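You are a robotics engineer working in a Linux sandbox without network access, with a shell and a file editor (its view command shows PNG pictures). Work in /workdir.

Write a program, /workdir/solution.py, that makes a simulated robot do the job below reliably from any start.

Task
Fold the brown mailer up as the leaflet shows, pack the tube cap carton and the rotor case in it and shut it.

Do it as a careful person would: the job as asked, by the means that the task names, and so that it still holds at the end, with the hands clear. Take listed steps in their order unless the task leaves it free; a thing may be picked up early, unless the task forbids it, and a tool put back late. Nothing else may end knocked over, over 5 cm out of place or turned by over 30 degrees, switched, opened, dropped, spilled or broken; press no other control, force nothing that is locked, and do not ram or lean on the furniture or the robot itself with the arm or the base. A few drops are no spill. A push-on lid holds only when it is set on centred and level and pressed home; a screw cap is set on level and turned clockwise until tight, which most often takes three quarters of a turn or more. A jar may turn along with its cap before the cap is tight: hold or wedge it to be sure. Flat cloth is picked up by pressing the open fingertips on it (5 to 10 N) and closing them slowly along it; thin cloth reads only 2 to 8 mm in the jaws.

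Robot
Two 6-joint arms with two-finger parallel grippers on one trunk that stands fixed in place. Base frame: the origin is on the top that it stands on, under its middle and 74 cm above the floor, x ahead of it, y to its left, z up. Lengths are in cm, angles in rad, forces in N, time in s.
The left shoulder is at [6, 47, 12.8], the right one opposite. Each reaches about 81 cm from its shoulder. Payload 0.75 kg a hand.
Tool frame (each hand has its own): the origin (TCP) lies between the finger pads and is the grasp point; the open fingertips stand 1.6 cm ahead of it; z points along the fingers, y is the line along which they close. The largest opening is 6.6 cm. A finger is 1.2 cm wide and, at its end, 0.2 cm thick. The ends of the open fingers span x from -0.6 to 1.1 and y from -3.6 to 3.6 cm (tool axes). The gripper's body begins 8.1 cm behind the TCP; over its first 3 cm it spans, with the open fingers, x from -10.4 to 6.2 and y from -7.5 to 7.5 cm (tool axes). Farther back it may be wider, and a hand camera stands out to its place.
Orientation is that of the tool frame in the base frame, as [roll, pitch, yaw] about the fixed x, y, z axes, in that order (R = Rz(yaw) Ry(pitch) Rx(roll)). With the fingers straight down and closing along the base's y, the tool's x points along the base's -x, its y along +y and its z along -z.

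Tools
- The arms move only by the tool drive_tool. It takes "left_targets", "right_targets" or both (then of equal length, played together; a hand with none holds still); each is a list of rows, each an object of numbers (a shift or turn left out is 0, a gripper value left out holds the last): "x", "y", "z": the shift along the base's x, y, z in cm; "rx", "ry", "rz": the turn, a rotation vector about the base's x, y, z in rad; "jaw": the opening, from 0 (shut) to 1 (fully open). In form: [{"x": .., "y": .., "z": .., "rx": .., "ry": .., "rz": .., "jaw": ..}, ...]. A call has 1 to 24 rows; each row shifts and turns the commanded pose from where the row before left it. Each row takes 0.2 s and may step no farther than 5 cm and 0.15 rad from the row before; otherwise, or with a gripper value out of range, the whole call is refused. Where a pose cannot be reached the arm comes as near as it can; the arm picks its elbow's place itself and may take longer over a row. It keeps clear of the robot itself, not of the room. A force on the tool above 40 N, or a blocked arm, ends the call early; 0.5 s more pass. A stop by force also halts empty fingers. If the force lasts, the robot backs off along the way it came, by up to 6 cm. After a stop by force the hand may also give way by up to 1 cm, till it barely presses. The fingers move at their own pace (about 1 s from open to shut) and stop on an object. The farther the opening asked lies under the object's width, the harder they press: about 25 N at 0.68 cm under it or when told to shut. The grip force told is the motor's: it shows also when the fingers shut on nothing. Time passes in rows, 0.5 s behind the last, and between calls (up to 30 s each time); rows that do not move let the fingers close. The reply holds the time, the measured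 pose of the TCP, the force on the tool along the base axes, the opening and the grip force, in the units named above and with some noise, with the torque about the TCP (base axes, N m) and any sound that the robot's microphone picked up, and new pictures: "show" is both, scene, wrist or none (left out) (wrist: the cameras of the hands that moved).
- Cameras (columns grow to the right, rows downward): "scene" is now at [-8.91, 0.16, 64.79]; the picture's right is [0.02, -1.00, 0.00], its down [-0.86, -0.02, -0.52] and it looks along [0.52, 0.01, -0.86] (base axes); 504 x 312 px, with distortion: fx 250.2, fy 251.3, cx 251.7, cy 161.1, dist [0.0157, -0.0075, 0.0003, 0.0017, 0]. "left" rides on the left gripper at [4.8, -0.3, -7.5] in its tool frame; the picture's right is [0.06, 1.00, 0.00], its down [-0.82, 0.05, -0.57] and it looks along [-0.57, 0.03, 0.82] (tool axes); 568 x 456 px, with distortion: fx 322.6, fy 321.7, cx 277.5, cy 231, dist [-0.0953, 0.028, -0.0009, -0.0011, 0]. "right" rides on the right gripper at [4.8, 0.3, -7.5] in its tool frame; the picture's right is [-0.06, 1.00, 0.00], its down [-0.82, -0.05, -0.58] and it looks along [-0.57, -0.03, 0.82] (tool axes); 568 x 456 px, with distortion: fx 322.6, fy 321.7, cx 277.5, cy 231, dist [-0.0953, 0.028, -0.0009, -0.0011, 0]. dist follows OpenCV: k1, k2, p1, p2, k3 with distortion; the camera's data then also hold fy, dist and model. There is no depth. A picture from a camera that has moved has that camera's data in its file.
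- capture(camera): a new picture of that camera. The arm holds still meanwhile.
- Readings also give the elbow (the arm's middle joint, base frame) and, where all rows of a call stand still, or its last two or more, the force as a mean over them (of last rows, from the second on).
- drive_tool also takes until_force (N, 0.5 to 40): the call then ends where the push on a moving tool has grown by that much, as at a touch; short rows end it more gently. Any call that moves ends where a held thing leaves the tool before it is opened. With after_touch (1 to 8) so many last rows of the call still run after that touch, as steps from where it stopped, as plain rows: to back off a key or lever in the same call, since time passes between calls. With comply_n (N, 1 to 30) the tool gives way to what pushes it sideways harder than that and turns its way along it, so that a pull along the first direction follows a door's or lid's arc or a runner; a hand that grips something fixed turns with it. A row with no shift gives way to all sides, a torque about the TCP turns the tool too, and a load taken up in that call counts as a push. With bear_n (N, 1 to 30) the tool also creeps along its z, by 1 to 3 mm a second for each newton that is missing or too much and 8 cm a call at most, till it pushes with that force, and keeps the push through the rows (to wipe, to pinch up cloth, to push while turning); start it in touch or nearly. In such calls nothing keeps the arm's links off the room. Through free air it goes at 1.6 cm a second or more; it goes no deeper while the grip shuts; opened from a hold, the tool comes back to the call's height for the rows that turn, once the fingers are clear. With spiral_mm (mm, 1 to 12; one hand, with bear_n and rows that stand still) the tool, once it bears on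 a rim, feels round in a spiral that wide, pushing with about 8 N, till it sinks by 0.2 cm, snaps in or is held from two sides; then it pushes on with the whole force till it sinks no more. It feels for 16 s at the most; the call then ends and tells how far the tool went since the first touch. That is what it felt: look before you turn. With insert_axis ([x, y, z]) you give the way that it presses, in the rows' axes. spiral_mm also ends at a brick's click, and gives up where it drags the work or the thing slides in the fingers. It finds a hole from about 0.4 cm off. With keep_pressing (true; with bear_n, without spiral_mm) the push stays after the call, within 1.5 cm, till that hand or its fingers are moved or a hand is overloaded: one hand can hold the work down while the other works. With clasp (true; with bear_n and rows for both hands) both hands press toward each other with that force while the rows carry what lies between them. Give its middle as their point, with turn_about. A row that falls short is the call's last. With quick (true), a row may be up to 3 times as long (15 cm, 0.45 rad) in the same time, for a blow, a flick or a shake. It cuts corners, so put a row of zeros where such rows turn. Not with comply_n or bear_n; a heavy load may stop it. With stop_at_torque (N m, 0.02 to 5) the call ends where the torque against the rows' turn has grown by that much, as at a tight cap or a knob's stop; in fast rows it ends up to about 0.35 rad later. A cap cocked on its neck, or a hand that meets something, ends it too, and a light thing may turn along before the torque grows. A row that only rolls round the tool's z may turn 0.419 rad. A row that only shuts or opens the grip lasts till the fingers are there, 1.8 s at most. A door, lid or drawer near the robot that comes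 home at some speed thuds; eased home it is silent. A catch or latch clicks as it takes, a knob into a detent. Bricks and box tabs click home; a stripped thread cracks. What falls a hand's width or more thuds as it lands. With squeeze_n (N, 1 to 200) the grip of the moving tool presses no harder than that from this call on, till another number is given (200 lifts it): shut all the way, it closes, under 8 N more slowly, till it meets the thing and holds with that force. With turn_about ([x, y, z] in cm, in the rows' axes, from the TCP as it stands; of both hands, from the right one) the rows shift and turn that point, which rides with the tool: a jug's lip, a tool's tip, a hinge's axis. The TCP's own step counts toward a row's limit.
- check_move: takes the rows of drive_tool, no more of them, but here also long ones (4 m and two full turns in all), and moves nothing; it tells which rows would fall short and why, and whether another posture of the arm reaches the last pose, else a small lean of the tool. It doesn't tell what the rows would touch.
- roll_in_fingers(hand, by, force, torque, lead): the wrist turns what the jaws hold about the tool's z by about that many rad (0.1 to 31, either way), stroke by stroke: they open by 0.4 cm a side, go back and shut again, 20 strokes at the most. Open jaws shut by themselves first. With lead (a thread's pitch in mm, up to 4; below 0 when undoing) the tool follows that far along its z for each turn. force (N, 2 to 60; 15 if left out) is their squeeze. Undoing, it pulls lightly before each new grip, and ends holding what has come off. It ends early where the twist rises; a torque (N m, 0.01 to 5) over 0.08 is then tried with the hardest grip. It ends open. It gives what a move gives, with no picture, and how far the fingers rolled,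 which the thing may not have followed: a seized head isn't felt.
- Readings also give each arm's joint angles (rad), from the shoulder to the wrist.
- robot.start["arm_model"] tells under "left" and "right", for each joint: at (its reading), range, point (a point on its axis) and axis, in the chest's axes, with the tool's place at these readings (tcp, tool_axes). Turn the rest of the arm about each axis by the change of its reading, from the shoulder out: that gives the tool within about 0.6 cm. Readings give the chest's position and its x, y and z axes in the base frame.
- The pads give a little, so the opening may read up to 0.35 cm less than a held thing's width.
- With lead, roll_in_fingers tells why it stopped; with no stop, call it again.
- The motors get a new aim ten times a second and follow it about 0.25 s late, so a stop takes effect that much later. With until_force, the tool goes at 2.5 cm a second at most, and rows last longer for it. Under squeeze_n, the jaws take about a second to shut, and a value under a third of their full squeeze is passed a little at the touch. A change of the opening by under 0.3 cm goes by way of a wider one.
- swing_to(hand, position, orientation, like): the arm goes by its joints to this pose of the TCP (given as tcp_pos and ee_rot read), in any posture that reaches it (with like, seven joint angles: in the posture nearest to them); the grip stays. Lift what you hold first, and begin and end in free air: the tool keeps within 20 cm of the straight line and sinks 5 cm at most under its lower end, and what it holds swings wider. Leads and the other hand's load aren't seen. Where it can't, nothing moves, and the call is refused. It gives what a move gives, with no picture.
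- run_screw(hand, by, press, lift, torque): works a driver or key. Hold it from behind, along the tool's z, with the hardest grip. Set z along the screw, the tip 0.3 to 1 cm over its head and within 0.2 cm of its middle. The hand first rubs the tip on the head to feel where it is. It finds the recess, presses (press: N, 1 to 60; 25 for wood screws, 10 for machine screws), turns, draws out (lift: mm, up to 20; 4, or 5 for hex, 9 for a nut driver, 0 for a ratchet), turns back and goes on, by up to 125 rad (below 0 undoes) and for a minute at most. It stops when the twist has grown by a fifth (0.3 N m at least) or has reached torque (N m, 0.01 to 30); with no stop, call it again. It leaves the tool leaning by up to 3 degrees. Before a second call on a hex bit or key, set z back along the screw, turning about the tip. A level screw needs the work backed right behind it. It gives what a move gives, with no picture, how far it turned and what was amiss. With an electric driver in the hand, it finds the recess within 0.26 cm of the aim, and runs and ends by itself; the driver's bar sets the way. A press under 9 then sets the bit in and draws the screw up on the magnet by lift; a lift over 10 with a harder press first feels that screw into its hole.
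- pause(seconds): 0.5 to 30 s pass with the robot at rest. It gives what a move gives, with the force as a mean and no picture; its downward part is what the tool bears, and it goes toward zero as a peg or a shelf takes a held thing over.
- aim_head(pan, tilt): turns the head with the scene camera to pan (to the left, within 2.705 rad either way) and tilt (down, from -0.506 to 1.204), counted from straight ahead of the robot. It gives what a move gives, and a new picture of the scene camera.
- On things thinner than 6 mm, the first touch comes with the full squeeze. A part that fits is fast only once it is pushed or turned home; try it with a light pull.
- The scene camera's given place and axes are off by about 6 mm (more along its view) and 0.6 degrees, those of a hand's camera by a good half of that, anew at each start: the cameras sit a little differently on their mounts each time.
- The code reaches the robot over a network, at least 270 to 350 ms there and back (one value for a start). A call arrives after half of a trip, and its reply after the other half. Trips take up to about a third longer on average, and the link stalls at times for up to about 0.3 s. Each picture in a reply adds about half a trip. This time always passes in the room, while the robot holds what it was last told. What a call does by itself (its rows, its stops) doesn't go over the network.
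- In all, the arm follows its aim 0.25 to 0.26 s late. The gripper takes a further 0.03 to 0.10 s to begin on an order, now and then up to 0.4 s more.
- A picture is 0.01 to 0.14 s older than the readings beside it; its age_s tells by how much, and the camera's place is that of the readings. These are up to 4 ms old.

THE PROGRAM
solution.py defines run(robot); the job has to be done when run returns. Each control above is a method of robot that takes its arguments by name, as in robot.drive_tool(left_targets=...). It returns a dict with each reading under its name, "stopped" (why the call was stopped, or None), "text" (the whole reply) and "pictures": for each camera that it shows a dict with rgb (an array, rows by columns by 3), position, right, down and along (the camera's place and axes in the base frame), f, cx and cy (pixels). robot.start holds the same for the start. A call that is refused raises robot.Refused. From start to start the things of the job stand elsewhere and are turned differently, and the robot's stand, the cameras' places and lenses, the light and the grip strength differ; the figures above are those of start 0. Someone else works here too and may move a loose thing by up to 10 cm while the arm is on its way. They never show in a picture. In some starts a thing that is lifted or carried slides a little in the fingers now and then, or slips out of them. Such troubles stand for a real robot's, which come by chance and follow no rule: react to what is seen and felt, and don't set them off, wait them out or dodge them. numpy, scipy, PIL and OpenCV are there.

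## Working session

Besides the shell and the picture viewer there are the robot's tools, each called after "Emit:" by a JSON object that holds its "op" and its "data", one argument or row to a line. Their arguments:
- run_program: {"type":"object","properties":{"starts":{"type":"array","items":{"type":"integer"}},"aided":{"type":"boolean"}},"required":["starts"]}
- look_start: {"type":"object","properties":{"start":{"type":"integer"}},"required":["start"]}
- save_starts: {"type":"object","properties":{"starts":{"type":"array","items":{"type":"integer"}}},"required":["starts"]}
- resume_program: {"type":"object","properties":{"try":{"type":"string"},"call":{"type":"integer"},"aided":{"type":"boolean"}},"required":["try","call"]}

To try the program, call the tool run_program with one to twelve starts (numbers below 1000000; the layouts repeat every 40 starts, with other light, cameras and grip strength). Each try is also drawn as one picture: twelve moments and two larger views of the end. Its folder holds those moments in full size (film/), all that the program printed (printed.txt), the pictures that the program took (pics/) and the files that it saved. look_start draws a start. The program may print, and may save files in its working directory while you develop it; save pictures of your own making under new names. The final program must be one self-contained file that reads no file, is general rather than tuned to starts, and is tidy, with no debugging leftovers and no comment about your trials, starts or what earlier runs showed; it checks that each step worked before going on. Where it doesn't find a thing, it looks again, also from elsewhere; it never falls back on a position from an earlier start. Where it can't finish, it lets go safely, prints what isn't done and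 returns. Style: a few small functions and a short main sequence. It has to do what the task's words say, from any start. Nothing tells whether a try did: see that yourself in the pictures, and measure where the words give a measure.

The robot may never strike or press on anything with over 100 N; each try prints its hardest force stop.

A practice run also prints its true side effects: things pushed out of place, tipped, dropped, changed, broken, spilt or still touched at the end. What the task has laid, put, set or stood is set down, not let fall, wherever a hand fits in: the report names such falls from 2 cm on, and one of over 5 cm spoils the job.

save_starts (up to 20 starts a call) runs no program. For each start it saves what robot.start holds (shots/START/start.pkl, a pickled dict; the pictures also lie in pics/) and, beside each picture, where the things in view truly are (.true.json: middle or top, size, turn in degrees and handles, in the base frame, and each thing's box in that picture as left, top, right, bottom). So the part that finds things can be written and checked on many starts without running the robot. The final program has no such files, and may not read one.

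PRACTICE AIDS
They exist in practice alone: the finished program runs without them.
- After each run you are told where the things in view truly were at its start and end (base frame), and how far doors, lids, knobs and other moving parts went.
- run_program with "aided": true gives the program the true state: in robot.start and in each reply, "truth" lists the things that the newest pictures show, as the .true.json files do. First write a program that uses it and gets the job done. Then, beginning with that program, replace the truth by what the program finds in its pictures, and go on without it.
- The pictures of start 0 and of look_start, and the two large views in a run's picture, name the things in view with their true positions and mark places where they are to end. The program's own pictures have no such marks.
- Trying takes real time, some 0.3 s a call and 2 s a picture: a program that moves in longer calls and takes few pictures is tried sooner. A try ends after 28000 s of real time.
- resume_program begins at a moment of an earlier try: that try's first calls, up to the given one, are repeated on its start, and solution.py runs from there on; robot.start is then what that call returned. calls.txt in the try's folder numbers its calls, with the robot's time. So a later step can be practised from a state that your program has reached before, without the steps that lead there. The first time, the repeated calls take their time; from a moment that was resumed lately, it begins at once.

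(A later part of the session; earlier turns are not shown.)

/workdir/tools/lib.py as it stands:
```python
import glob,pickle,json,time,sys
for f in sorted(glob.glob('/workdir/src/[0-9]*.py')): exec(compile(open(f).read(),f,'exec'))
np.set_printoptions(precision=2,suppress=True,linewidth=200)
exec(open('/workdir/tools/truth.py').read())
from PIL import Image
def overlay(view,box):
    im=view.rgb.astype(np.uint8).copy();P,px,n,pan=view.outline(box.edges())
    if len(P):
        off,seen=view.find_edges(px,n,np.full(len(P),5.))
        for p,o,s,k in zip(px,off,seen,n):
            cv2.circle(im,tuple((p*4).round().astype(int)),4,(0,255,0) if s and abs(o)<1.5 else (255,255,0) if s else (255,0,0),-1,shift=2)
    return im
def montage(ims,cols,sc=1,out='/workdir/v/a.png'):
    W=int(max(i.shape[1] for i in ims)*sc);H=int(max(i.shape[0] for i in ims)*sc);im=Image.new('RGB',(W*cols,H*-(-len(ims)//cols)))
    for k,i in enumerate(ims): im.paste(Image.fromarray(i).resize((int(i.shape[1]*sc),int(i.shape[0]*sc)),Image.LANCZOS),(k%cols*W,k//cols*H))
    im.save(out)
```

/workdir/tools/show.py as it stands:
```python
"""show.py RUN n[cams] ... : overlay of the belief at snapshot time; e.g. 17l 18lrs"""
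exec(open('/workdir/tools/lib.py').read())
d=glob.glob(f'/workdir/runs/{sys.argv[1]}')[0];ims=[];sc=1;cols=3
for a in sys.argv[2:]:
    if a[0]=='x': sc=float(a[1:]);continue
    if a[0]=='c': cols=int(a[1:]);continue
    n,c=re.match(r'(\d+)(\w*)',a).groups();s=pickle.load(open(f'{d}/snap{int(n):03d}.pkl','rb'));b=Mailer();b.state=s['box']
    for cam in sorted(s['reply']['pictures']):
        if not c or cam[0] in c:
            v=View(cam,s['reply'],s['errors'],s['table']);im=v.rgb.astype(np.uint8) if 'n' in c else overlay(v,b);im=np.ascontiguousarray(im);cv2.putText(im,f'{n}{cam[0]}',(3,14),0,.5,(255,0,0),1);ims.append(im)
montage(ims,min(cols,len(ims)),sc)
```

```bash
cd /workdir && for s in 19 3 30 36 37 8; do echo "## $s"; sed -n '1,/^== 3 /p' runs/066_start$s/log.txt | grep -E "grip<crease" -A3 -B3 | grep -vE "^--|look_from|swing" | sed -E 's/^[0-9]+ [0-9]+s //; s/crease<crease_//; s/grip<crease/grip/; s/ rot.*//; s/_wall//' | awk '/grip/{g=$0; getline a; getline b; getline c; print g " => " a " | " c}' | sed -E 's/ at .*err [^ ]+//; s/ +/ /g' | cut -c1-190; done
```

```text
## 19
grip l[2.5 14.6 0.3] lag[-0. 0.3 -0. ] F13 w5.40 => inner l[2.5 15.5 0.3] lag[0. -0.2 0.1] F33 w5.37 | inner r[2.5 -14.6 0.3] lag[-0. -0.1 0.4] F28 w6.60
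grip r[2.5 -14.6 0.3] lag[-0.1 -0.2 0.1] F13 w5.58 => inner r[2.4 -15.3 0.3] lag[-0.1 0.1 0.1] F32 w5.37 | front r[5. -3. 0.3] lag[-0.1 -0. -0. ] F13 w6.60
grip r[5. -3. 0.3] lag[-0.3 0. 0. ] F21 w5.97 => front r[5. -3. 0.3] lag[-1.2 -0.2 -1.6] F7 w0.81 | front r[5. -3. 0.3] lag[0.1 -0.1 -0. ] F13 w6.60
grip r[5. -3. 0.3] lag[-0.3 -0.1 -0. ] F21 w5.76 => front r[5.2 -3.1 0.3] lag[-0.1 -0. 0.1] F23 w5.61 | front r[5. -3. 0.3] lag[0.1 -0.1 -0. ] F13 w6.60
## 3
grip l[2.5 14.6 0.3] lag[-0.2 0.1 0.1] F14 w5.72 => inner l[2.3 15.1 0.3] lag[-0. -0.2 0. ] F32 w5.53 | inner r[2.5 -14.6 0.3] lag[-0.1 -0.2 0.3] F24 w6.61
grip r[2.5 -14.6 0.3] lag[-0.3 -0.3 0. ] F10 w5.60 => inner r[2.2 -15.4 0.3] lag[0. 0.1 -0. ] F32 w5.44 | front r[5. -3. 0.3] lag[-0.2 0.1 -0.1] F14 w6.61
grip r[5. -3. 0.3] lag[-0.3 0.1 -0.1] F23 w6.25 => front r[4.9 -2.9 0.3] lag[-1.2 -0.3 -1.4] F11 w2.00 | front r[5. -3. 0.3] lag[-0.1 -0.1 -0.1] F15 w6.61
grip r[5. -3. 0.3] lag[-0.2 0. -0.1] F24 w5.85 => front r[5.1 -3. 0.3] lag[-0.1 -0.2 -0.1] F25 w5.38 | front r[5. -3. 0.3] lag[-0.1 -0.1 -0.1] F15 w6.61
## 30
grip l[2.5 14.6 0.3] lag[-0.1 0.2 0.2] F16 w5.59 => inner l[2.4 15.3 0.3] lag[0. -0.1 0.2] F36 w5.45 | inner r[2.5 -14.6 0.3] lag[-0.1 -0.2 0.3] F22 w6.60
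grip r[2.5 -14.6 0.3] lag[-0.2 -0.2 -0. ] F12 w5.57 => inner r[2.3 -15.3 0.3] lag[0. 0.1 0.1] F34 w5.40 | front r[5. -3. 0.3] lag[-0.1 0.1 0.3] F18 w6.48
grip r[5. -3. 0.3] lag[-0.3 0.1 -0. ] F21 w6.05 => front r[5. -2.9 0.3] lag[-1.1 -0.1 -1.4] F12 w1.73 | front r[5. -3. 0.3] lag[-0.1 0. 0.3] F18 w6.46
grip r[5. -3. 0.3] lag[-0.2 0.1 0. ] F22 w5.98 => front r[5.1 -2.9 0.3] lag[-1.2 -0.1 -1.4] F9 w1.73 | front r[5. -3. 0.3] lag[-0. -0. 0.3] F18 w6.48
grip r[5. -3. 0.3] lag[-0.3 0. -0. ] F23 w5.95 => front r[5.1 -3. 0.3] lag[-0.1 -0.2 -0. ] F25 w5.59 | front r[5. -3. 0.3] lag[-0. -0. 0.3] F18 w6.48
## 36
grip l[2.5 14.6 0.3] lag[-0.2 0.3 -0. ] F13 w5.38 => inner l[2.3 15.4 0.3] lag[-0.2 -0.5 -1.5] F7 w0.46 | inner l[2.5 14.6 0.3] lag[-0.1 0.1 0.3] F26 w6.59
grip l[2.5 14.6 0.3] lag[-0.1 0.4 -0. ] F12 w5.41 => inner l[2.4 15.5 0.3] lag[0. -0.1 -0. ] F31 w5.38 | inner r[2.5 -14.6 0.3] lag[-0.2 -0.2 0.2] F18 w6.59
grip r[2.5 -14.6 0.3] lag[-0.3 -0.5 -0.1] F10 w5.39 => inner r[2.2 -15.6 0.3] lag[-0.2 0.7 -1.4] F4 w1.26 | inner r[2.5 -14.6 0.3] lag[-0.2 -0.2 0.2] F20 w6.59
grip r[2.5 -14.6 0.3] lag[-0.2 -0.3 -0.1] F9 w5.42 => inner r[2.3 -15.5 0.3] lag[0.1 0.2 -0.1] F30 w5.39 | front r[5. -3. 0.3] lag[0.1 -0.2 -0.2] F10 w6.59
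grip r[5. -3. 0.3] lag[-0.1 -0.1 -0.2] F20 w5.78 => front r[5.3 -3.1 0.3] lag[-0.1 -0.1 -0.1] F22 w5.60 | front r[5. -3. 0.3] lag[0.1 -0.2 -0.2] F10 w6.59
## 37
grip l[2.5 14.6 0.3] lag[-0.1 0.3 -0.1] F12 w5.66 => inner l[2.4 15.3 0.3] lag[-0. -0.1 -0.1] F28 w5.47 | inner r[2.5 -14.6 0.3] lag[-0.2 -0.2 0.2] F20 w6.56
grip r[2.5 -14.6 0.3] lag[-0.2 -0.3 -0.1] F12 w5.63 => inner r[2.3 -15.3 0.3] lag[-0. 0.1 -0.1] F32 w5.47 | front r[5. -3. 0.3] lag[0.1 -0.1 0.2] F16 w6.50
grip r[5. -3. 0.3] lag[0.1 -0. -0.2] F20 w5.73 => front r[5.6 -3. 0.3] lag[-0.2 -0.1 -0. ] F26 w5.63 | front r[5. -3. 0.3] lag[0.1 -0.1 0.2] F16 w6.50
## 8
grip l[2.5 14.6 0.3] lag[-0.1 0.2 0.1] F11 w5.71 => inner l[2.4 15.2 0.3] lag[-0. -0.1 0.1] F31 w5.48 | inner r[2.5 -14.6 0.3] lag[-0.1 -0.1 0.3] F27 w6.60
grip r[2.5 -14.6 0.3] lag[-0.2 -0.2 -0. ] F10 w5.68 => inner r[2.3 -15.3 0.3] lag[-0. 0. -0.1] F31 w5.45 | front r[5. -3. 0.3] lag[-0. -0.1 0.3] F14 w6.53
grip r[5. -3. 0.3] lag[-0. 0. -0.1] F21 w5.71 => front r[5.4 -3. 0.3] lag[-0.3 -0.1 0. ] F23 w5.61 | front r[5. -3. 0.3] lag[-0. -0.1 0.3] F14 w6.53
```

```bash
cd /workdir && sed -n '/^== 17 /,$p' runs/066_start37/log.txt | cut -c1-200 | sed -E 's/^([0-9]+) [0-9]+s /\1 /; s/ (L|R)(fe|be|top)=[^ ]*//g' | head -32; python3 tools/show.py 066_start37 76s 78r 79lrs c3 x.85
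```

```text
== 17 shut_lid right from call 282 t=838 clock 03:13:11
283 approach<hold l[0. 8.1 13.2] lag[-0.1 0. -0.1] F1 w0.00 
   #77 glance 0.77 at 25.6,-1.2,-1 agree 0.78 clear 58 err 0.41,-0.27,0.1
284 hold<shut_lid l[-0. 8.2 6.2] lag[-0.1 -0. 0.1] F26 w0.00 
285 approach<shut_lid r[-11.4 -2.7 22.6] lag[0. -0. 0.1] F7 w3.20 
286 approach<shut_lid r[-12.4 -2.1 22.7] lag[0. -0. 0.] F7 w3.20 
   #78 glance 0.81 at 25.5,-1.0,-1 agree 0.82 clear 73 err 0.31,-0.08,0.1 Linn=91
287 shut_lid r[0.2 -1.4 13. ] lag[0.2 0.1 0.2] F5 w3.71 
288 shut_lid r[1.8 -1.6 7.9] lag[0.8 -0.1 0.9] F11 w4.26 
289 shut_lid r[3.7 -0.4 6.3] lag[0.3 -0.4 -0.1] F12 w5.57 
290 release<shut_lid r[4.7 -1.5 16.2] lag[0.2 -0.2 -0. ] F3 w5.57 
291 release<shut_lid l[0.2 11.7 14.6] lag[-0.1 -0.1 0. ] F3 w0.00 
292 look_from<survey l[3.2 22. 19. ] lag[0. -0. 0.1] F4 w6.59 r[3.8 -20. 19. ] lag[0.1 -0.1 -0. ] F5 w6.56 
293 look_from<survey l[3.2 22. 19. ] lag[0. -0. 0.1] F3 w6.59 r[3.8 -20. 19. ] lag[0.1 -0.1 -0.1] F5 w6.56 
   #79 follow 0.92 at 25.9,-0.9,1 agree 0.96 clear 31 err 0.46,-0.06,-0.4 front=86 lid=47 flap=52 Linn=87(+3)
! shut_lid (right) did not take.
294 approach<hold l[-0. 8.2 13.2] lag[-0.1 -0. -0. ] F3 w0.00 
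   #80 glance 0.97 at 25.8,-1.1,1 agree 0.98 clear 6 err 0.41,-0.27,-0.4 back=91
295 hold<shut_lid l[-0. 8.1 6.2] lag[-0.1 0. 0. ] F25 w0.00 
296 approach<shut_lid r[2.7 -2.2 17.8] lag[0. -0.1 -0.1] F8 w4.48 
297 approach<shut_lid r[2.7 -2.2 17.8] lag[0.1 -0. -0.1] F7 w4.48 
   #81 glance 0.97 at 25.9,-0.9,1 agree 0.98 clear 7 err 0.38,-0.15,-0.4
298 shut_lid r[1.6 -1.4 12.1] lag[0.3 -0.1 0.1] F8 w4.03 
299 shut_lid r[2.4 -1.6 7. ] lag[0.9 -0.2 0.5] F9 w4.51 
300 shut_lid r[4.4 -0.4 5.5] lag[0.2 -0.3 0.6] F15 w5.57 
301 release<shut_lid r[5.2 -1.4 16. ] lag[0.2 -0.1 -0.4] F3 w5.54 
302 release<shut_lid l[-0.2 11.8 14.6] lag[-0.1 -0. -0.2] F4 w0.00 
303 look_from<survey l[3.4 21.9 19. ] lag[0.1 -0.1 0.1] F2 w6.59 r[2.9 -20.1 19. ] lag[0.1 -0.1 -0. ] F6 w6.59 
304 look_from<survey l[3.4 21.9 19. ] lag[0.1 -0.1 0.1] F3 w6.59 r[2.9 -20.1 19. ] lag[0. -0.1 -0.1] F5 w6.59 
   #82 follow 0.97 at 25.8,-1.0,0 agree 0.97 clear 30 err 0.35,-0.07,0.4 lid=51 flap=46
! shut_lid (right) did not take.
305 approach<hold l[-0. 8.1 13.2] lag[0.1 -0.1 -0.1] F2 w0.00 
```

View /workdir/v/a.png

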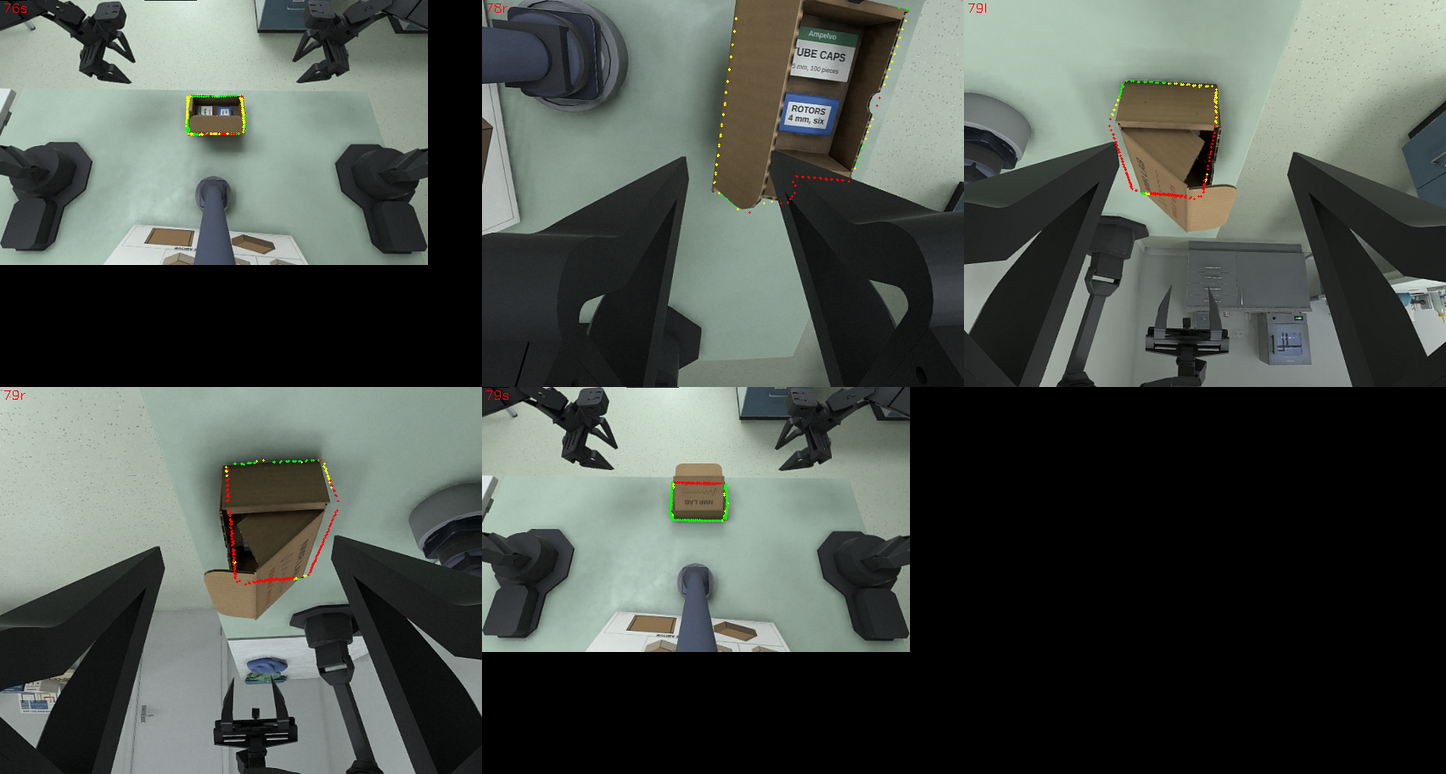

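```bash
cd /workdir; wc -l src/*.py; cat src/1_model.py src/2_sight.py
```

```text
  287 src/1_model.py
  253 src/2_sight.py
   48 src/3_items.py
  172 src/4_moves.py
  141 src/5_skills.py
  257 src/6_steps.py
  122 src/7_packing.py
   66 src/8_main.py
 1346 total
"""Folds the brown mailer as its leaflet shows, packs the carton and the case in it and shuts it.

Lengths are in cm and forces in N. Fold and lean angles are in degrees, joint angles in rad.
Moves are given in the mailer's frame: u towards its front wall, v to the left, z up.
"""
import re
from typing import NamedTuple

import cv2
import numpy as np
from numpy.linalg import norm
from scipy.ndimage import uniform_filter1d
from scipy.spatial.transform import Rotation

U, V, Z = np.eye(3)
SIDE = {'left': 1, 'right': -1}
OTHER = {'left': 'right', 'right': 'left'}


class Trouble(Exception):
    """A step cannot go on as it was planned."""


# ---------------------------------------------------------------- geometry

def cos(degrees):
    return np.cos(np.radians(degrees))


def sin(degrees):
    return np.sin(np.radians(degrees))


def tan(degrees):
    return np.tan(np.radians(degrees))


def unit(vector):
    return np.asarray(vector, float) / norm(vector)


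def spin(vector):
    """The rotation matrix of a rotation vector."""
    return cv2.Rodrigues(np.asarray(vector, float))[0]


def turn(axis, degrees):
    return spin(axis * np.radians(degrees))


def rotvec(rotation):
    return Rotation.from_matrix(rotation).as_rotvec()


def wrap(degrees):
    return (degrees + 180) % 360 - 180


def tool(fingers, jaws):
    """Tool axes with z along `fingers` and y as near to `jaws` as that allows."""
    z = unit(fingers)
    x = unit(np.cross(jaws, z))
    return np.column_stack([x, np.cross(z, x), z])


def lean(forward, leftward, jaws):
    """Tool axes of a hand that points down and leans so many degrees along u and v."""
    return tool([-tan(forward), -tan(leftward), -1], jaws)


class Hinge:
    """A crease through `point`, whose panel lies along `outward` while it is flat."""

    def __init__(self, point, outward):
        self.point, self.outward = np.array(point, float), outward
        self.axis = np.cross(outward, Z)

    def along(self, angle):
        return self.outward * cos(angle) + Z * sin(angle)

    def normal(self, angle):
        return self.along(angle + 90)

    def at(self, angle, radius, above=0.):
        return self.point + radius * self.along(angle) + above * self.normal(angle)

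    def hand(self, angle, flip=1, slant=0):
        """Tool axes with the fingers in the panel's plane, pointing at the crease."""
        return tool(-self.along(angle) - tan(slant) * self.axis, flip * self.normal(angle))


# ---------------------------------------------------------------- the arms

LIMITS = np.array([[-3.05, 3.05], [-1.81, 1.22], [0.035, 3.1], [-3.05, 3.05], [-1.83, 2.19], [-3.05, 3.05]])
FLANGE = np.array([[0., 0, 1], [0, 1, 0], [-1, 0, 0]])
WRIST_TO_TCP = 19.97
TIP = np.array([0, 0, 1.6])
STIFFNESS = np.array([215, 265, 227, 30, 37, 30]) * 100.       # N cm per rad
STICTION = np.array([1.67, 3.45, 7.8, 2.49, 3.11, 2.71]) / 1000  # rad


def shoulder(hand):
    return np.array([6, 47 * SIDE[hand], 12.8])


def chain(hand, q):
    """The tool's place and axes, and a point on each joint's axis and that axis."""
    k, root = -SIDE[hand], shoulder(hand)
    column = spin(Z * k * q[0])
    upper = column @ spin(V * q[1])
    fore = upper @ spin(V * (q[2] - np.pi / 2))
    rolled = fore @ spin(U * k * q[3])
    bent = rolled @ spin(V * q[4])
    elbow = root + upper @ [6, 0, 30]
    wrist = elbow + 30 * fore[:, 0]
    points = np.array([root, root, elbow, wrist, wrist, wrist])
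    axes = np.array([k * Z, column[:, 1], column[:, 1], k * fore[:, 0], rolled[:, 1], k * bent[:, 0]])
    return wrist + WRIST_TO_TCP * bent[:, 0], bent @ spin(U * k * q[5]) @ FLANGE, points, axes


def forward(hand, q):
    return chain(hand, q)[:2]


def jacobian(hand, q, tip):
    place, rotation, points, axes = chain(hand, q)
    return np.vstack([np.cross(axes, place + rotation @ tip - points).T, axes.T])


def inverse(hand, place, rotation, wrist):
    """Joint angles for a tool pose, the wrist bent down (1) or up (-1); None out of reach."""
    k, upper = -SIDE[hand], np.hypot(6, 30)
    x, y, z = place - WRIST_TO_TCP * rotation[:, 2] - shoulder(hand)
    reach = norm([x, y, z])
    if not 7 < reach < upper + 29.7:
        return None
    rise, swivel = np.arctan2(z, np.hypot(x, y)), np.arctan2(y, x)
    q2 = np.pi / 2 - rise - np.arccos((upper ** 2 + reach ** 2 - 900) / (2 * upper * reach)) - np.arctan2(6, 30)
    pitch = np.arccos((900 + reach ** 2 - upper ** 2) / (60 * reach)) - rise
    m = (spin(Z * swivel) @ spin(V * pitch)).T @ rotation @ FLANGE.T
    q = np.array([k * swivel, q2, np.pi / 2 + pitch - q2, k * np.arctan2(wrist * m[1, 0], -wrist * m[2, 0]),
                  wrist * np.arccos(np.clip(m[0, 0], -1, 1)), k * np.arctan2(wrist * m[0, 1], wrist * m[0, 2])])
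    return q if np.all((LIMITS[:, 0] <= q) & (q <= LIMITS[:, 1])) else None


def lead(hand, q, way):
    """How far the soft joints must be aimed beyond q for their sag and their friction."""
    _, rotation, points, axes = chain(hand, q)

    def moment(point):
        return -np.cross(axes, point - points)[:, 2] / 100

    wrist = points[3]
    load = (6.63 * moment(points[2]) * [1, 1, 0, 0, 0, 0] + 12 * moment(wrist) * [1, 1, 1, 0, 0, 0]
            + moment(wrist + 91 * rotation[:, 2] - 7.85 * rotation[:, 0]) - moment(wrist))
    return (way * abs(load) * [0, 1.45, 0, 0, 0, 0] - load * [0, 2.66, 2.44, 7.56, 2.52, 0]) / 1000 + way * STICTION


def read_pose(reply, hand):
    return np.array(reply[f'{hand}_tcp_pos'], float), Rotation.from_euler('xyz', reply[f'{hand}_ee_rot']).as_matrix()


def read_joints(reply, hand):
    """The joint readings, made finer by the reading of the tool's pose."""
    q = np.delete(np.array(reply[f'{hand}_joint angles'], float), 2)
    place, rotation = read_pose(reply, hand)
    near, turned = forward(hand, q)
    scale = np.repeat([1, 20], 3)
    slope = jacobian(hand, q, np.zeros(3)) * scale[:, None]
    miss = np.r_[place - near, rotvec(rotation @ turned.T)] * scale
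    return q + np.linalg.solve(slope.T @ slope + np.eye(6), slope.T @ miss)


# ---------------------------------------------------------------- the mailer

HALF_CARD = 0.15


def blank():
    """Each panel of the flat blank: its parent, its crease and its outline."""
    def mirrored(*half):
        return np.vstack([half, np.array(half)[::-1] * [1, -1]])

    def crease(outward, distance):
        return Hinge(outward * distance + HALF_CARD * Z, outward)

    panels = {'base': (None, None, mirrored((5.16, 8.33), (-5.16, 8.33))),
              'front': ('base', crease(U, 5.16), mirrored((5.16, 8), (11, 8), (11, 1.05))),
              'back': ('base', crease(-U, 5.16), mirrored((-5.16, 8), (-11.02, 8))),
              'lid': ('back', crease(-U, 11.02), mirrored((-11.02, 7.35), (-20.98, 7.35))),
              'flap': ('lid', crease(-U, 20.98), mirrored((-20.98, 6.8), (-24.6, 6.78), (-25.8, 6.2), (-26.3, 5)))}
    ear = np.array([(5.35, 8), (10.8, 8), (10.65, 10.2), (9.2, 12.7), (5.7, 12.7), (5.35, 12.35)])
    wing = [(-11.3, 7.2), (-11.9, 9), (-12.9, 10.3), (-14.2, 11.3), (-15.7, 12.1), (-18.6, 12.1), (-20.4, 7.2)]
    inner = [(4.85, 14.92), (4.55, 20.5), (0.9, 20.5), (0.9, 20.7), (-0.9, 20.7), (-0.9, 20.5), (-4.55, 20.5),
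             (-4.85, 14.92)]
    for side, s in SIDE.items():
        for name, parent, distance, outline in (
                ('front ear', 'front', 8, ear),
                ('back ear', 'back', 8, ear * [-1, 1]),
                ('wing', 'lid', 7.2, wing),
                ('outer', 'base', 8.33, [(5.25, 8.33), (5.25, 14.23), (-5.25, 14.23), (-5.25, 8.33)]),
                ('top', f'{side} outer', 14.23, [(4.85, 14.23), (4.85, 14.92), (-4.85, 14.92), (-4.85, 14.23)]),
                ('inner', f'{side} top', 14.92, inner)):
            panels[f'{side} {name}'] = parent, crease(s * V, distance), np.array(outline) * [1, s]
    return panels


def edge_points(outline):
    """Points along an outline, with the edge's direction at each (zero at the corners)."""
    points, directions = [], []
    for start, end in zip(outline, np.roll(outline, -1, 0)):
        length = norm(end - start)
        for step in np.r_[0, np.arange(0.4, length - 0.3, 0.7)]:
            points.append([*(start + (end - start) * step / length), HALF_CARD])
            directions.append([*((end - start) / length * (step > 0)), 0])
    return np.array(points), np.array(directions)


PANELS = blank()
FOLDS = list(PANELS)[1:]
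EDGES = {name: edge_points(outline) for name, (_, _, outline) in PANELS.items()}


def lineage(name):
    """The folds that move a panel."""
    return [] if name == 'base' else lineage(PANELS[name][0]) + [name]


class Mailer:
    """Where the mailer is believed to lie and how far each crease is folded."""

    def __init__(self):
        self.state = dict.fromkeys(['x', 'y', 'heading'] + FOLDS, 0.)

    def __getitem__(self, name):
        return self.state[name]

    def set(self, side='', **angles):
        self.state.update({f'{side} {name}'.strip(): angle for name, angle in angles.items()})

    @property
    def centre(self):
        return np.array([self['x'], self['y'], 0])

    @property
    def axes(self):
        return turn(Z, self['heading'])

    def to_base(self, point):
        return self.centre + np.asarray(point, float) @ self.axes.T

    def from_base(self, point):
        return (np.asarray(point, float) - self.centre) @ self.axes

    def place(self, name, changes=()):
        """The rotation and the shift that take a panel from the flat blank to where it stands."""
        angles = {**self.state, **dict(changes)}
        rotation, shift = np.eye(3), np.zeros(3)
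        for fold in lineage(name):
            hinge = PANELS[fold][1]
            bend = turn(hinge.axis, angles[fold])
            rotation, shift = rotation @ bend, shift + rotation @ (hinge.point - bend @ hinge.point)
        return rotation, shift

    def on(self, name, u, v, above=0., changes=()):
        """Where the point (u, v) of the flat blank is, `above` its middle layer on the inner side."""
        rotation, shift = self.place(name, changes)
        return rotation @ [u, v, HALF_CARD + above] + shift

    def edges(self):
        """For each panel in the base frame: its edge points, their directions and its normal."""
        found, centre, axes = [], self.centre, self.axes
        for name, (points, directions) in EDGES.items():
            rotation, shift = self.place(name)
            rotation = axes @ rotation
            found.append((points @ rotation.T + axes @ shift + centre, directions @ rotation.T, rotation[:, 2]))
        return found

    def twists(self):
        """The motion (turn, shift of the origin) that one unit of each entry of the state causes."""
        lines = [(Z, self.centre)]
        for name in FOLDS:
            rotation, shift = self.place(name)
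            hinge = PANELS[name][1]
            lines.append((self.axes @ rotation @ hinge.axis, self.to_base(rotation @ hinge.point + shift)))
        turns = np.radians([np.r_[axis, np.cross(point, axis)] for axis, point in lines])
        return np.vstack([np.r_[0, 0, 0, U], np.r_[0, 0, 0, V], turns])


# ---------------------------------------------------------------- seeing

# What each camera's given pose may be off by: joint offsets, then shift and turn on its mount.
WRIST_DOUBT = np.r_[np.radians([1, 1, 1, 2.5, 2.5, 2.5]), [0.3] * 3, np.radians([0.4] * 3)]
CAMERA_DOUBT = np.r_[WRIST_DOUBT, WRIST_DOUBT, [0.7] * 3, np.radians([0.7] * 3)]
CAMERA_SLOTS = {'left': slice(0, 12), 'right': slice(12, 24), 'scene': slice(24, 30)}
PICTURE_DOUBT = np.r_[[0.04] * 3, np.radians([0.1] * 3)]
MOVED_BY = np.array([[True] * 3 + [fold in lineage(name) for fold in FOLDS] for name in PANELS])


def sample(image, pixels):
    """The image's values at these pixels, zero outside it."""
    flat = pixels.reshape(-1, pixels.shape[-2], 2).astype(np.float32)
    return cv2.remap(image, flat, None, cv2.INTER_LINEAR).reshape(pixels.shape[:-1] + image.shape[2:])


class View:
    """One picture, told apart into card, bright background and the dark robot."""

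    def __init__(self, camera, reply, errors, table):
        self.camera, self.lens = camera, reply['pictures'][camera]
        self.rgb = self.lens['rgb'].astype(np.float32)
        origin = np.array(self.lens['position'], float)
        axes = Rotation.from_matrix(np.column_stack([self.lens[k] for k in ('right', 'down', 'along')])).as_matrix()
        self.mount = origin, axes
        if camera in SIDE:
            self.q = read_joints(reply, camera)
            place, rotation = read_pose(reply, camera)
            self.mount = (origin - place) @ rotation, rotation.T @ axes
        self.correct(errors)
        smooth = cv2.GaussianBlur(self.rgb, (0, 0), 0.8) + 6
        tint = np.log(smooth[..., :1] / smooth[..., 1:])
        light = smooth[..., 1] / np.percentile(smooth[::4, ::4, 1], 90)
        if camera not in table:
            table[camera] = self.table_tint(tint, light)
        self.tint, self.light = tint - table[camera], light
        redder, warmer = np.moveaxis(self.tint, -1, 0)
        self.card = ((warmer > 0.21) & (redder > np.interp(warmer, [0.25, 0.4], [0.09, 0.03]))).astype(np.float32)
        self.clear = (1 - self.card) * (light > np.select([warmer < -0.07, redder < 0.03], [0.55, 0.27], 0.42))

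    def table_tint(self, tint, light):
        """The colour of the table, which is the greenest of the bright things at its level."""
        ground = np.stack(np.meshgrid(np.arange(-5, 30), np.arange(-40, 40), [0]), -1).reshape(-1, 3)
        pixels = self.project(ground)
        tints = sample(tint, pixels)[self.shows(pixels) & (sample(light, pixels) > 0.6)]
        return np.median(tints[tints[:, 0] < np.percentile(tints[:, 0], 10) + 0.06], axis=0)

    def correct(self, errors):
        """Put the camera where these errors say it is, and note how each of them moves it."""
        error = errors[CAMERA_SLOTS[self.camera]]
        origin, axes = self.mount
        twists = []
        if self.camera in SIDE:
            place, rotation, points, joints = chain(self.camera, self.q + error[:6])
            origin, axes = place + rotation @ origin, rotation @ axes
            twists = [np.hstack([joints, np.cross(points, joints)])]
        self.origin, self.axes = origin + axes @ error[-6:-3], axes @ spin(error[-3:])
        self.twists = np.vstack(twists + [np.hstack([0 * axes, axes.T]),
                                          np.hstack([axes.T, np.cross(self.origin, axes.T)])])

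    def project(self, points):
        """The pixels of points in the base frame; far outside the picture for those behind the lens."""
        seen = (points - self.origin) @ self.axes
        x, y = (np.clip(seen[..., i] / np.maximum(seen[..., 2], 1), -3, 3) for i in (0, 1))
        k1, k2, p1, p2, _ = self.lens['dist']
        r2 = x * x + y * y
        gain = 1 + k1 * np.minimum(r2, 2) + k2 * np.minimum(r2, 2) ** 2
        column = self.lens['f'] * (x * gain + 2 * p1 * x * y + p2 * (r2 + 2 * x * x)) + self.lens['cx']
        row = self.lens['fy'] * (y * gain + 2 * p2 * x * y + p1 * (r2 + 2 * y * y)) + self.lens['cy']
        return np.where(seen[..., 2:] > 1, np.stack([column, row], -1), -1e5)

    def shows(self, pixels, margin=2):
        return np.all((pixels > margin) & (pixels < np.array(self.rgb.shape[1::-1]) - 1 - margin), axis=-1)

    def silhouette(self, edges):
        mask = np.zeros(self.card.shape, np.uint8)
        slabs = [np.vstack([points + HALF_CARD * normal, points - HALF_CARD * normal]) for points, _, normal in edges]
        for pixels in np.split(self.project(np.vstack(slabs)), np.cumsum([len(slab) for slab in slabs])[:-1]):
            pixels = pixels[pixels[:, 0] > -1e4]
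            if len(pixels) > 2:
                cv2.fillConvexPoly(mask, cv2.convexHull((pixels * 8).astype(np.int32)), 1, shift=3)
        return mask

    def cover(self, edges):
        """How many square cm of card, and of background, show where the mailer is believed to be."""
        mask = self.silhouette(edges)
        scale = (norm(20 * U - self.origin) / self.lens['f']) ** 2
        return np.array([cv2.mean(kind, mask)[0] for kind in (self.card, self.clear)]) * cv2.countNonZero(mask) * scale

    def outline(self, edges):
        """The edge points that stand against the background: place, pixel, outward direction and panel."""
        points, directions = (np.vstack([edge[i] for edge in edges] * 2) for i in (0, 1))
        panels = np.concatenate([[i] * len(edge[0]) for i, edge in enumerate(edges)] * 2)
        normals = np.array([edge[2] for edge in edges])[panels] * HALF_CARD
        pixels = self.project(points)
        along = self.project(points + 0.1 * directions) - pixels
        length = norm(along, axis=1, keepdims=True)
        outward = along[:, ::-1] * [1, -1] / (length + 1e-9) * np.repeat([1, -1], len(points) // 2)[:, None]
        points = points + normals * np.sign(np.sum((self.project(points + normals) - pixels) * outward, 1))[:, None]
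        pixels = self.project(points)
        beyond = sample(self.silhouette(edges), pixels[:, None] + np.array([[2.5], [4], [7]]) * outward[:, None])
        free = ~beyond.any(1) & (length[:, 0] > 0.12) & self.shows(pixels, 8)
        return points[free], pixels[free], outward[free], panels[free]

    def find_edges(self, pixels, outward, reach):
        """How far outward from each pixel the card truly ends, and whether it was seen to."""
        steps = np.arange(-int(reach.max()) - 8, int(reach.max()) + 9.)
        lines = pixels[:, None] + steps[:, None] * outward[:, None]
        aside = 1.5 * outward[:, None, ::-1] * [1, -1]
        colour = sum(sample(self.rgb, lines + k * aside) for k in (-1, 0, 1)) / 3
        contrast = norm(np.gradient(colour, axis=1), axis=2)
        inside = np.roll(uniform_filter1d(sample(self.card, lines), 5, axis=1), 3, 1)
        outside = np.roll(uniform_filter1d(sample(self.clear, lines), 5, axis=1), -4, 1)
        peak = (contrast >= np.roll(contrast, 1, 1)) & (contrast > np.roll(contrast, -1, 1))
        near = abs(steps) <= reach[:, None]
        score = contrast * (peak & near & (inside > 0.35) & (outside > 0.85)) / (1 + (steps / reach[:, None]) ** 2)
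        rows, best = np.arange(len(pixels)), np.clip(score.argmax(1), 1, len(steps) - 2)
        before, top, after = (contrast[rows, best + k] for k in (-1, 0, 1))
        return steps[best] + 0.5 * (before - after) / (before - 2 * top + after - 1e-6), score.max(1) > 3


class Sight:
    """A Kalman filter for the cameras' errors and the mailer's state, fed with the mailer's outline."""

    def __init__(self, box):
        self.box, self.table = box, {}
        self.slots = {name: len(CAMERA_DOUBT) + i for i, name in enumerate(box.state)}
        self.errors = self.covariance = None

    def views(self, reply):
        """The reply's pictures, with the scene camera's last."""
        return [View(camera, reply, self.errors, self.table) for camera in sorted(reply['pictures'])]

    def doubt(self, names, amount):
        for name in names:
            self.covariance[self.slots[name], self.slots[name]] += amount ** 2

    def doubt_place(self, amount):
        self.doubt('xy', amount)
        self.doubt(['heading'], 4 * amount)

    def evidence(self, view, narrowing):
        """The normal equations that one picture gives for the whole state."""
        points, pixels, outward, panels = view.outline(self.box.edges())
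        if len(points) < 8:
            return 0 * self.covariance, 0 * self.covariance[0]
        slope = np.stack([np.sum((view.project(points + 0.01 * axis) - pixels) * outward, 1) for axis in (U, V, Z)], 1)
        wrench = 100 * np.hstack([np.cross(points, slope), slope])
        rows = np.zeros((len(points), len(self.covariance)))
        rows[:, CAMERA_SLOTS[view.camera]] = -wrench @ view.twists.T
        rows[:, len(self.errors):] = wrench @ self.box.twists().T * MOVED_BY[panels]
        noise = np.hypot(0.7, 0.05 * norm(wrench[:, 3:], axis=1))
        spread = np.sqrt(np.sum(rows @ self.covariance * rows, 1))
        reach = np.minimum(3 * spread, 60) * narrowing + 3 * noise
        offset, seen = view.find_edges(pixels, outward, reach)
        weight = seen / (noise ** 2 + (reach - 3 * noise) ** 2 / 9) / (1 + (offset / (0.4 * reach)) ** 2)
        shake = wrench @ view.twists[-6:].T * PICTURE_DOUBT
        weighted = weight[:, None] * shake
        left = rows.T * weight - rows.T @ weighted @ np.linalg.solve(np.eye(6) + shake.T @ weighted, weighted.T)
        return left @ rows, left @ offset

    def fit(self, views):
        """Bring the estimate into line with the mailer's outline in these pictures."""
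        prior = now = np.r_[self.errors, list(self.box.state.values())]
        for narrowing in (1, 0.7, 0.45, 0.25, 0.12, 0.05, 0, 0):
            for view in views:
                view.correct(self.errors)
            information, pull = map(sum, zip(*[self.evidence(view, narrowing) for view in views]))
            gain = np.eye(len(now)) + self.covariance @ information
            now = now + np.linalg.solve(gain, self.covariance @ pull + prior - now)
            self.errors = now[:len(self.errors)]
            self.box.state.update(zip(self.box.state, now[len(self.errors):]))
        self.covariance = np.linalg.solve(gain, self.covariance)

    def agreement(self, views):
        """The share of card among what shows where the mailer is believed to be."""
        card, clear = sum(view.cover(self.box.edges()) for view in views)
        return (card + 1) / (card + clear + 1)

    def scan(self, views, name, values, reluctance=0.):
        """Give one entry of the state that of these values which covers the most card."""
        believed, scores = self.box[name], {}
        for value in [believed, *values]:
            self.box.state[name] = value
            edges = self.box.edges()
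            card, clear = sum(view.cover(edges) for view in views)
            scores[value] = card - clear - reluctance * min(abs(value - believed), 30)
        self.box.state[name] = max(scores, key=scores.get)
        return max(scores.values())

    def settle(self, views, strides=(2, 1, 0.5)):
        """Shift and turn the estimate till it covers the card."""
        for stride in strides:
            for name, size in (('x', stride), ('y', stride), ('heading', 4 * stride)):
                score = self.scan(views, name, self.box[name] + size * np.array([-1, 1]))
        return score

    def locate(self, views):
        """Search the whole table for a place where the mailer covers more card than it does now."""
        box, scene = self.box, views[-1]
        pixels = scene.project(np.stack(np.meshgrid(np.arange(-20, 61), np.arange(-30, 31), 0, indexing='ij'), -1)[:, :, 0])
        seen = sample(scene.card - scene.clear, pixels)
        found, guesses = [(self.settle(views) + 10, box['x'], box['y'], box['heading'])], []
        for heading in range(-180, 180, 12):
            box.set(x=20, y=0, heading=heading)
            shape = sample(scene.silhouette(box.edges()), pixels).astype(np.float32)
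            match = cv2.filter2D(seen, -1, shape, borderType=cv2.BORDER_CONSTANT)[24:57, 10:51]
            x, y = np.unravel_index(match.argmax(), match.shape)
            guesses.append((match.max(), x + 4., y - 20., heading))
        for _, x, y, heading in sorted(guesses)[-4:]:
            box.set(x=x, y=y, heading=heading)
            found.append((self.settle(views), box['x'], box['y'], box['heading']))
        box.set(**dict(zip(('x', 'y', 'heading'), max(found)[1:])))
        self.doubt_place(1.5)

    def calibrate(self, shots):
        """Learn the cameras' errors from several sets of views of the flat blank; tell whether they agree."""
        self.errors = np.zeros(len(CAMERA_DOUBT))
        self.covariance = np.diag(np.r_[CAMERA_DOUBT, np.zeros(len(self.box.state))] ** 2)
        usual = np.inf
        for *wrists, scene in shots:
            if self.agreement([scene]) < usual - 0.04:
                self.locate([scene])
                self.fit([scene])
            self.fit(wrists)
            scene.correct(self.errors)
            usual = self.agreement([scene])
        return min(usual, self.agreement(wrists)) > 0.8

    def refit(self, views, folds, amount):
        """Fit the mailer alone, with a doubt of `amount` cm in its place and most of all in these folds."""
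        self.covariance = 0 * self.covariance
        self.doubt_place(amount)
        self.doubt(FOLDS, 3 * amount)
        self.doubt(folds, 12 * amount)
        self.fit(views)

    def follow(self, views, folds):
        """Measure the mailer after a step that may have moved it, and left these folds at any angle."""
        if self.agreement(views) < 0.88:
            self.locate(views)
        for _ in range(2):
            for name in folds:
                self.scan(views, name, np.arange(-48, 130, 6), reluctance=0.3)
            self.settle(views)
        self.refit(views, folds, 0.5)

    def glance(self, views, folds):
        if self.agreement(views) < 0.7:
            raise Trouble('the mailer is not where it was')
        self.refit(views, folds, 0.25)
```

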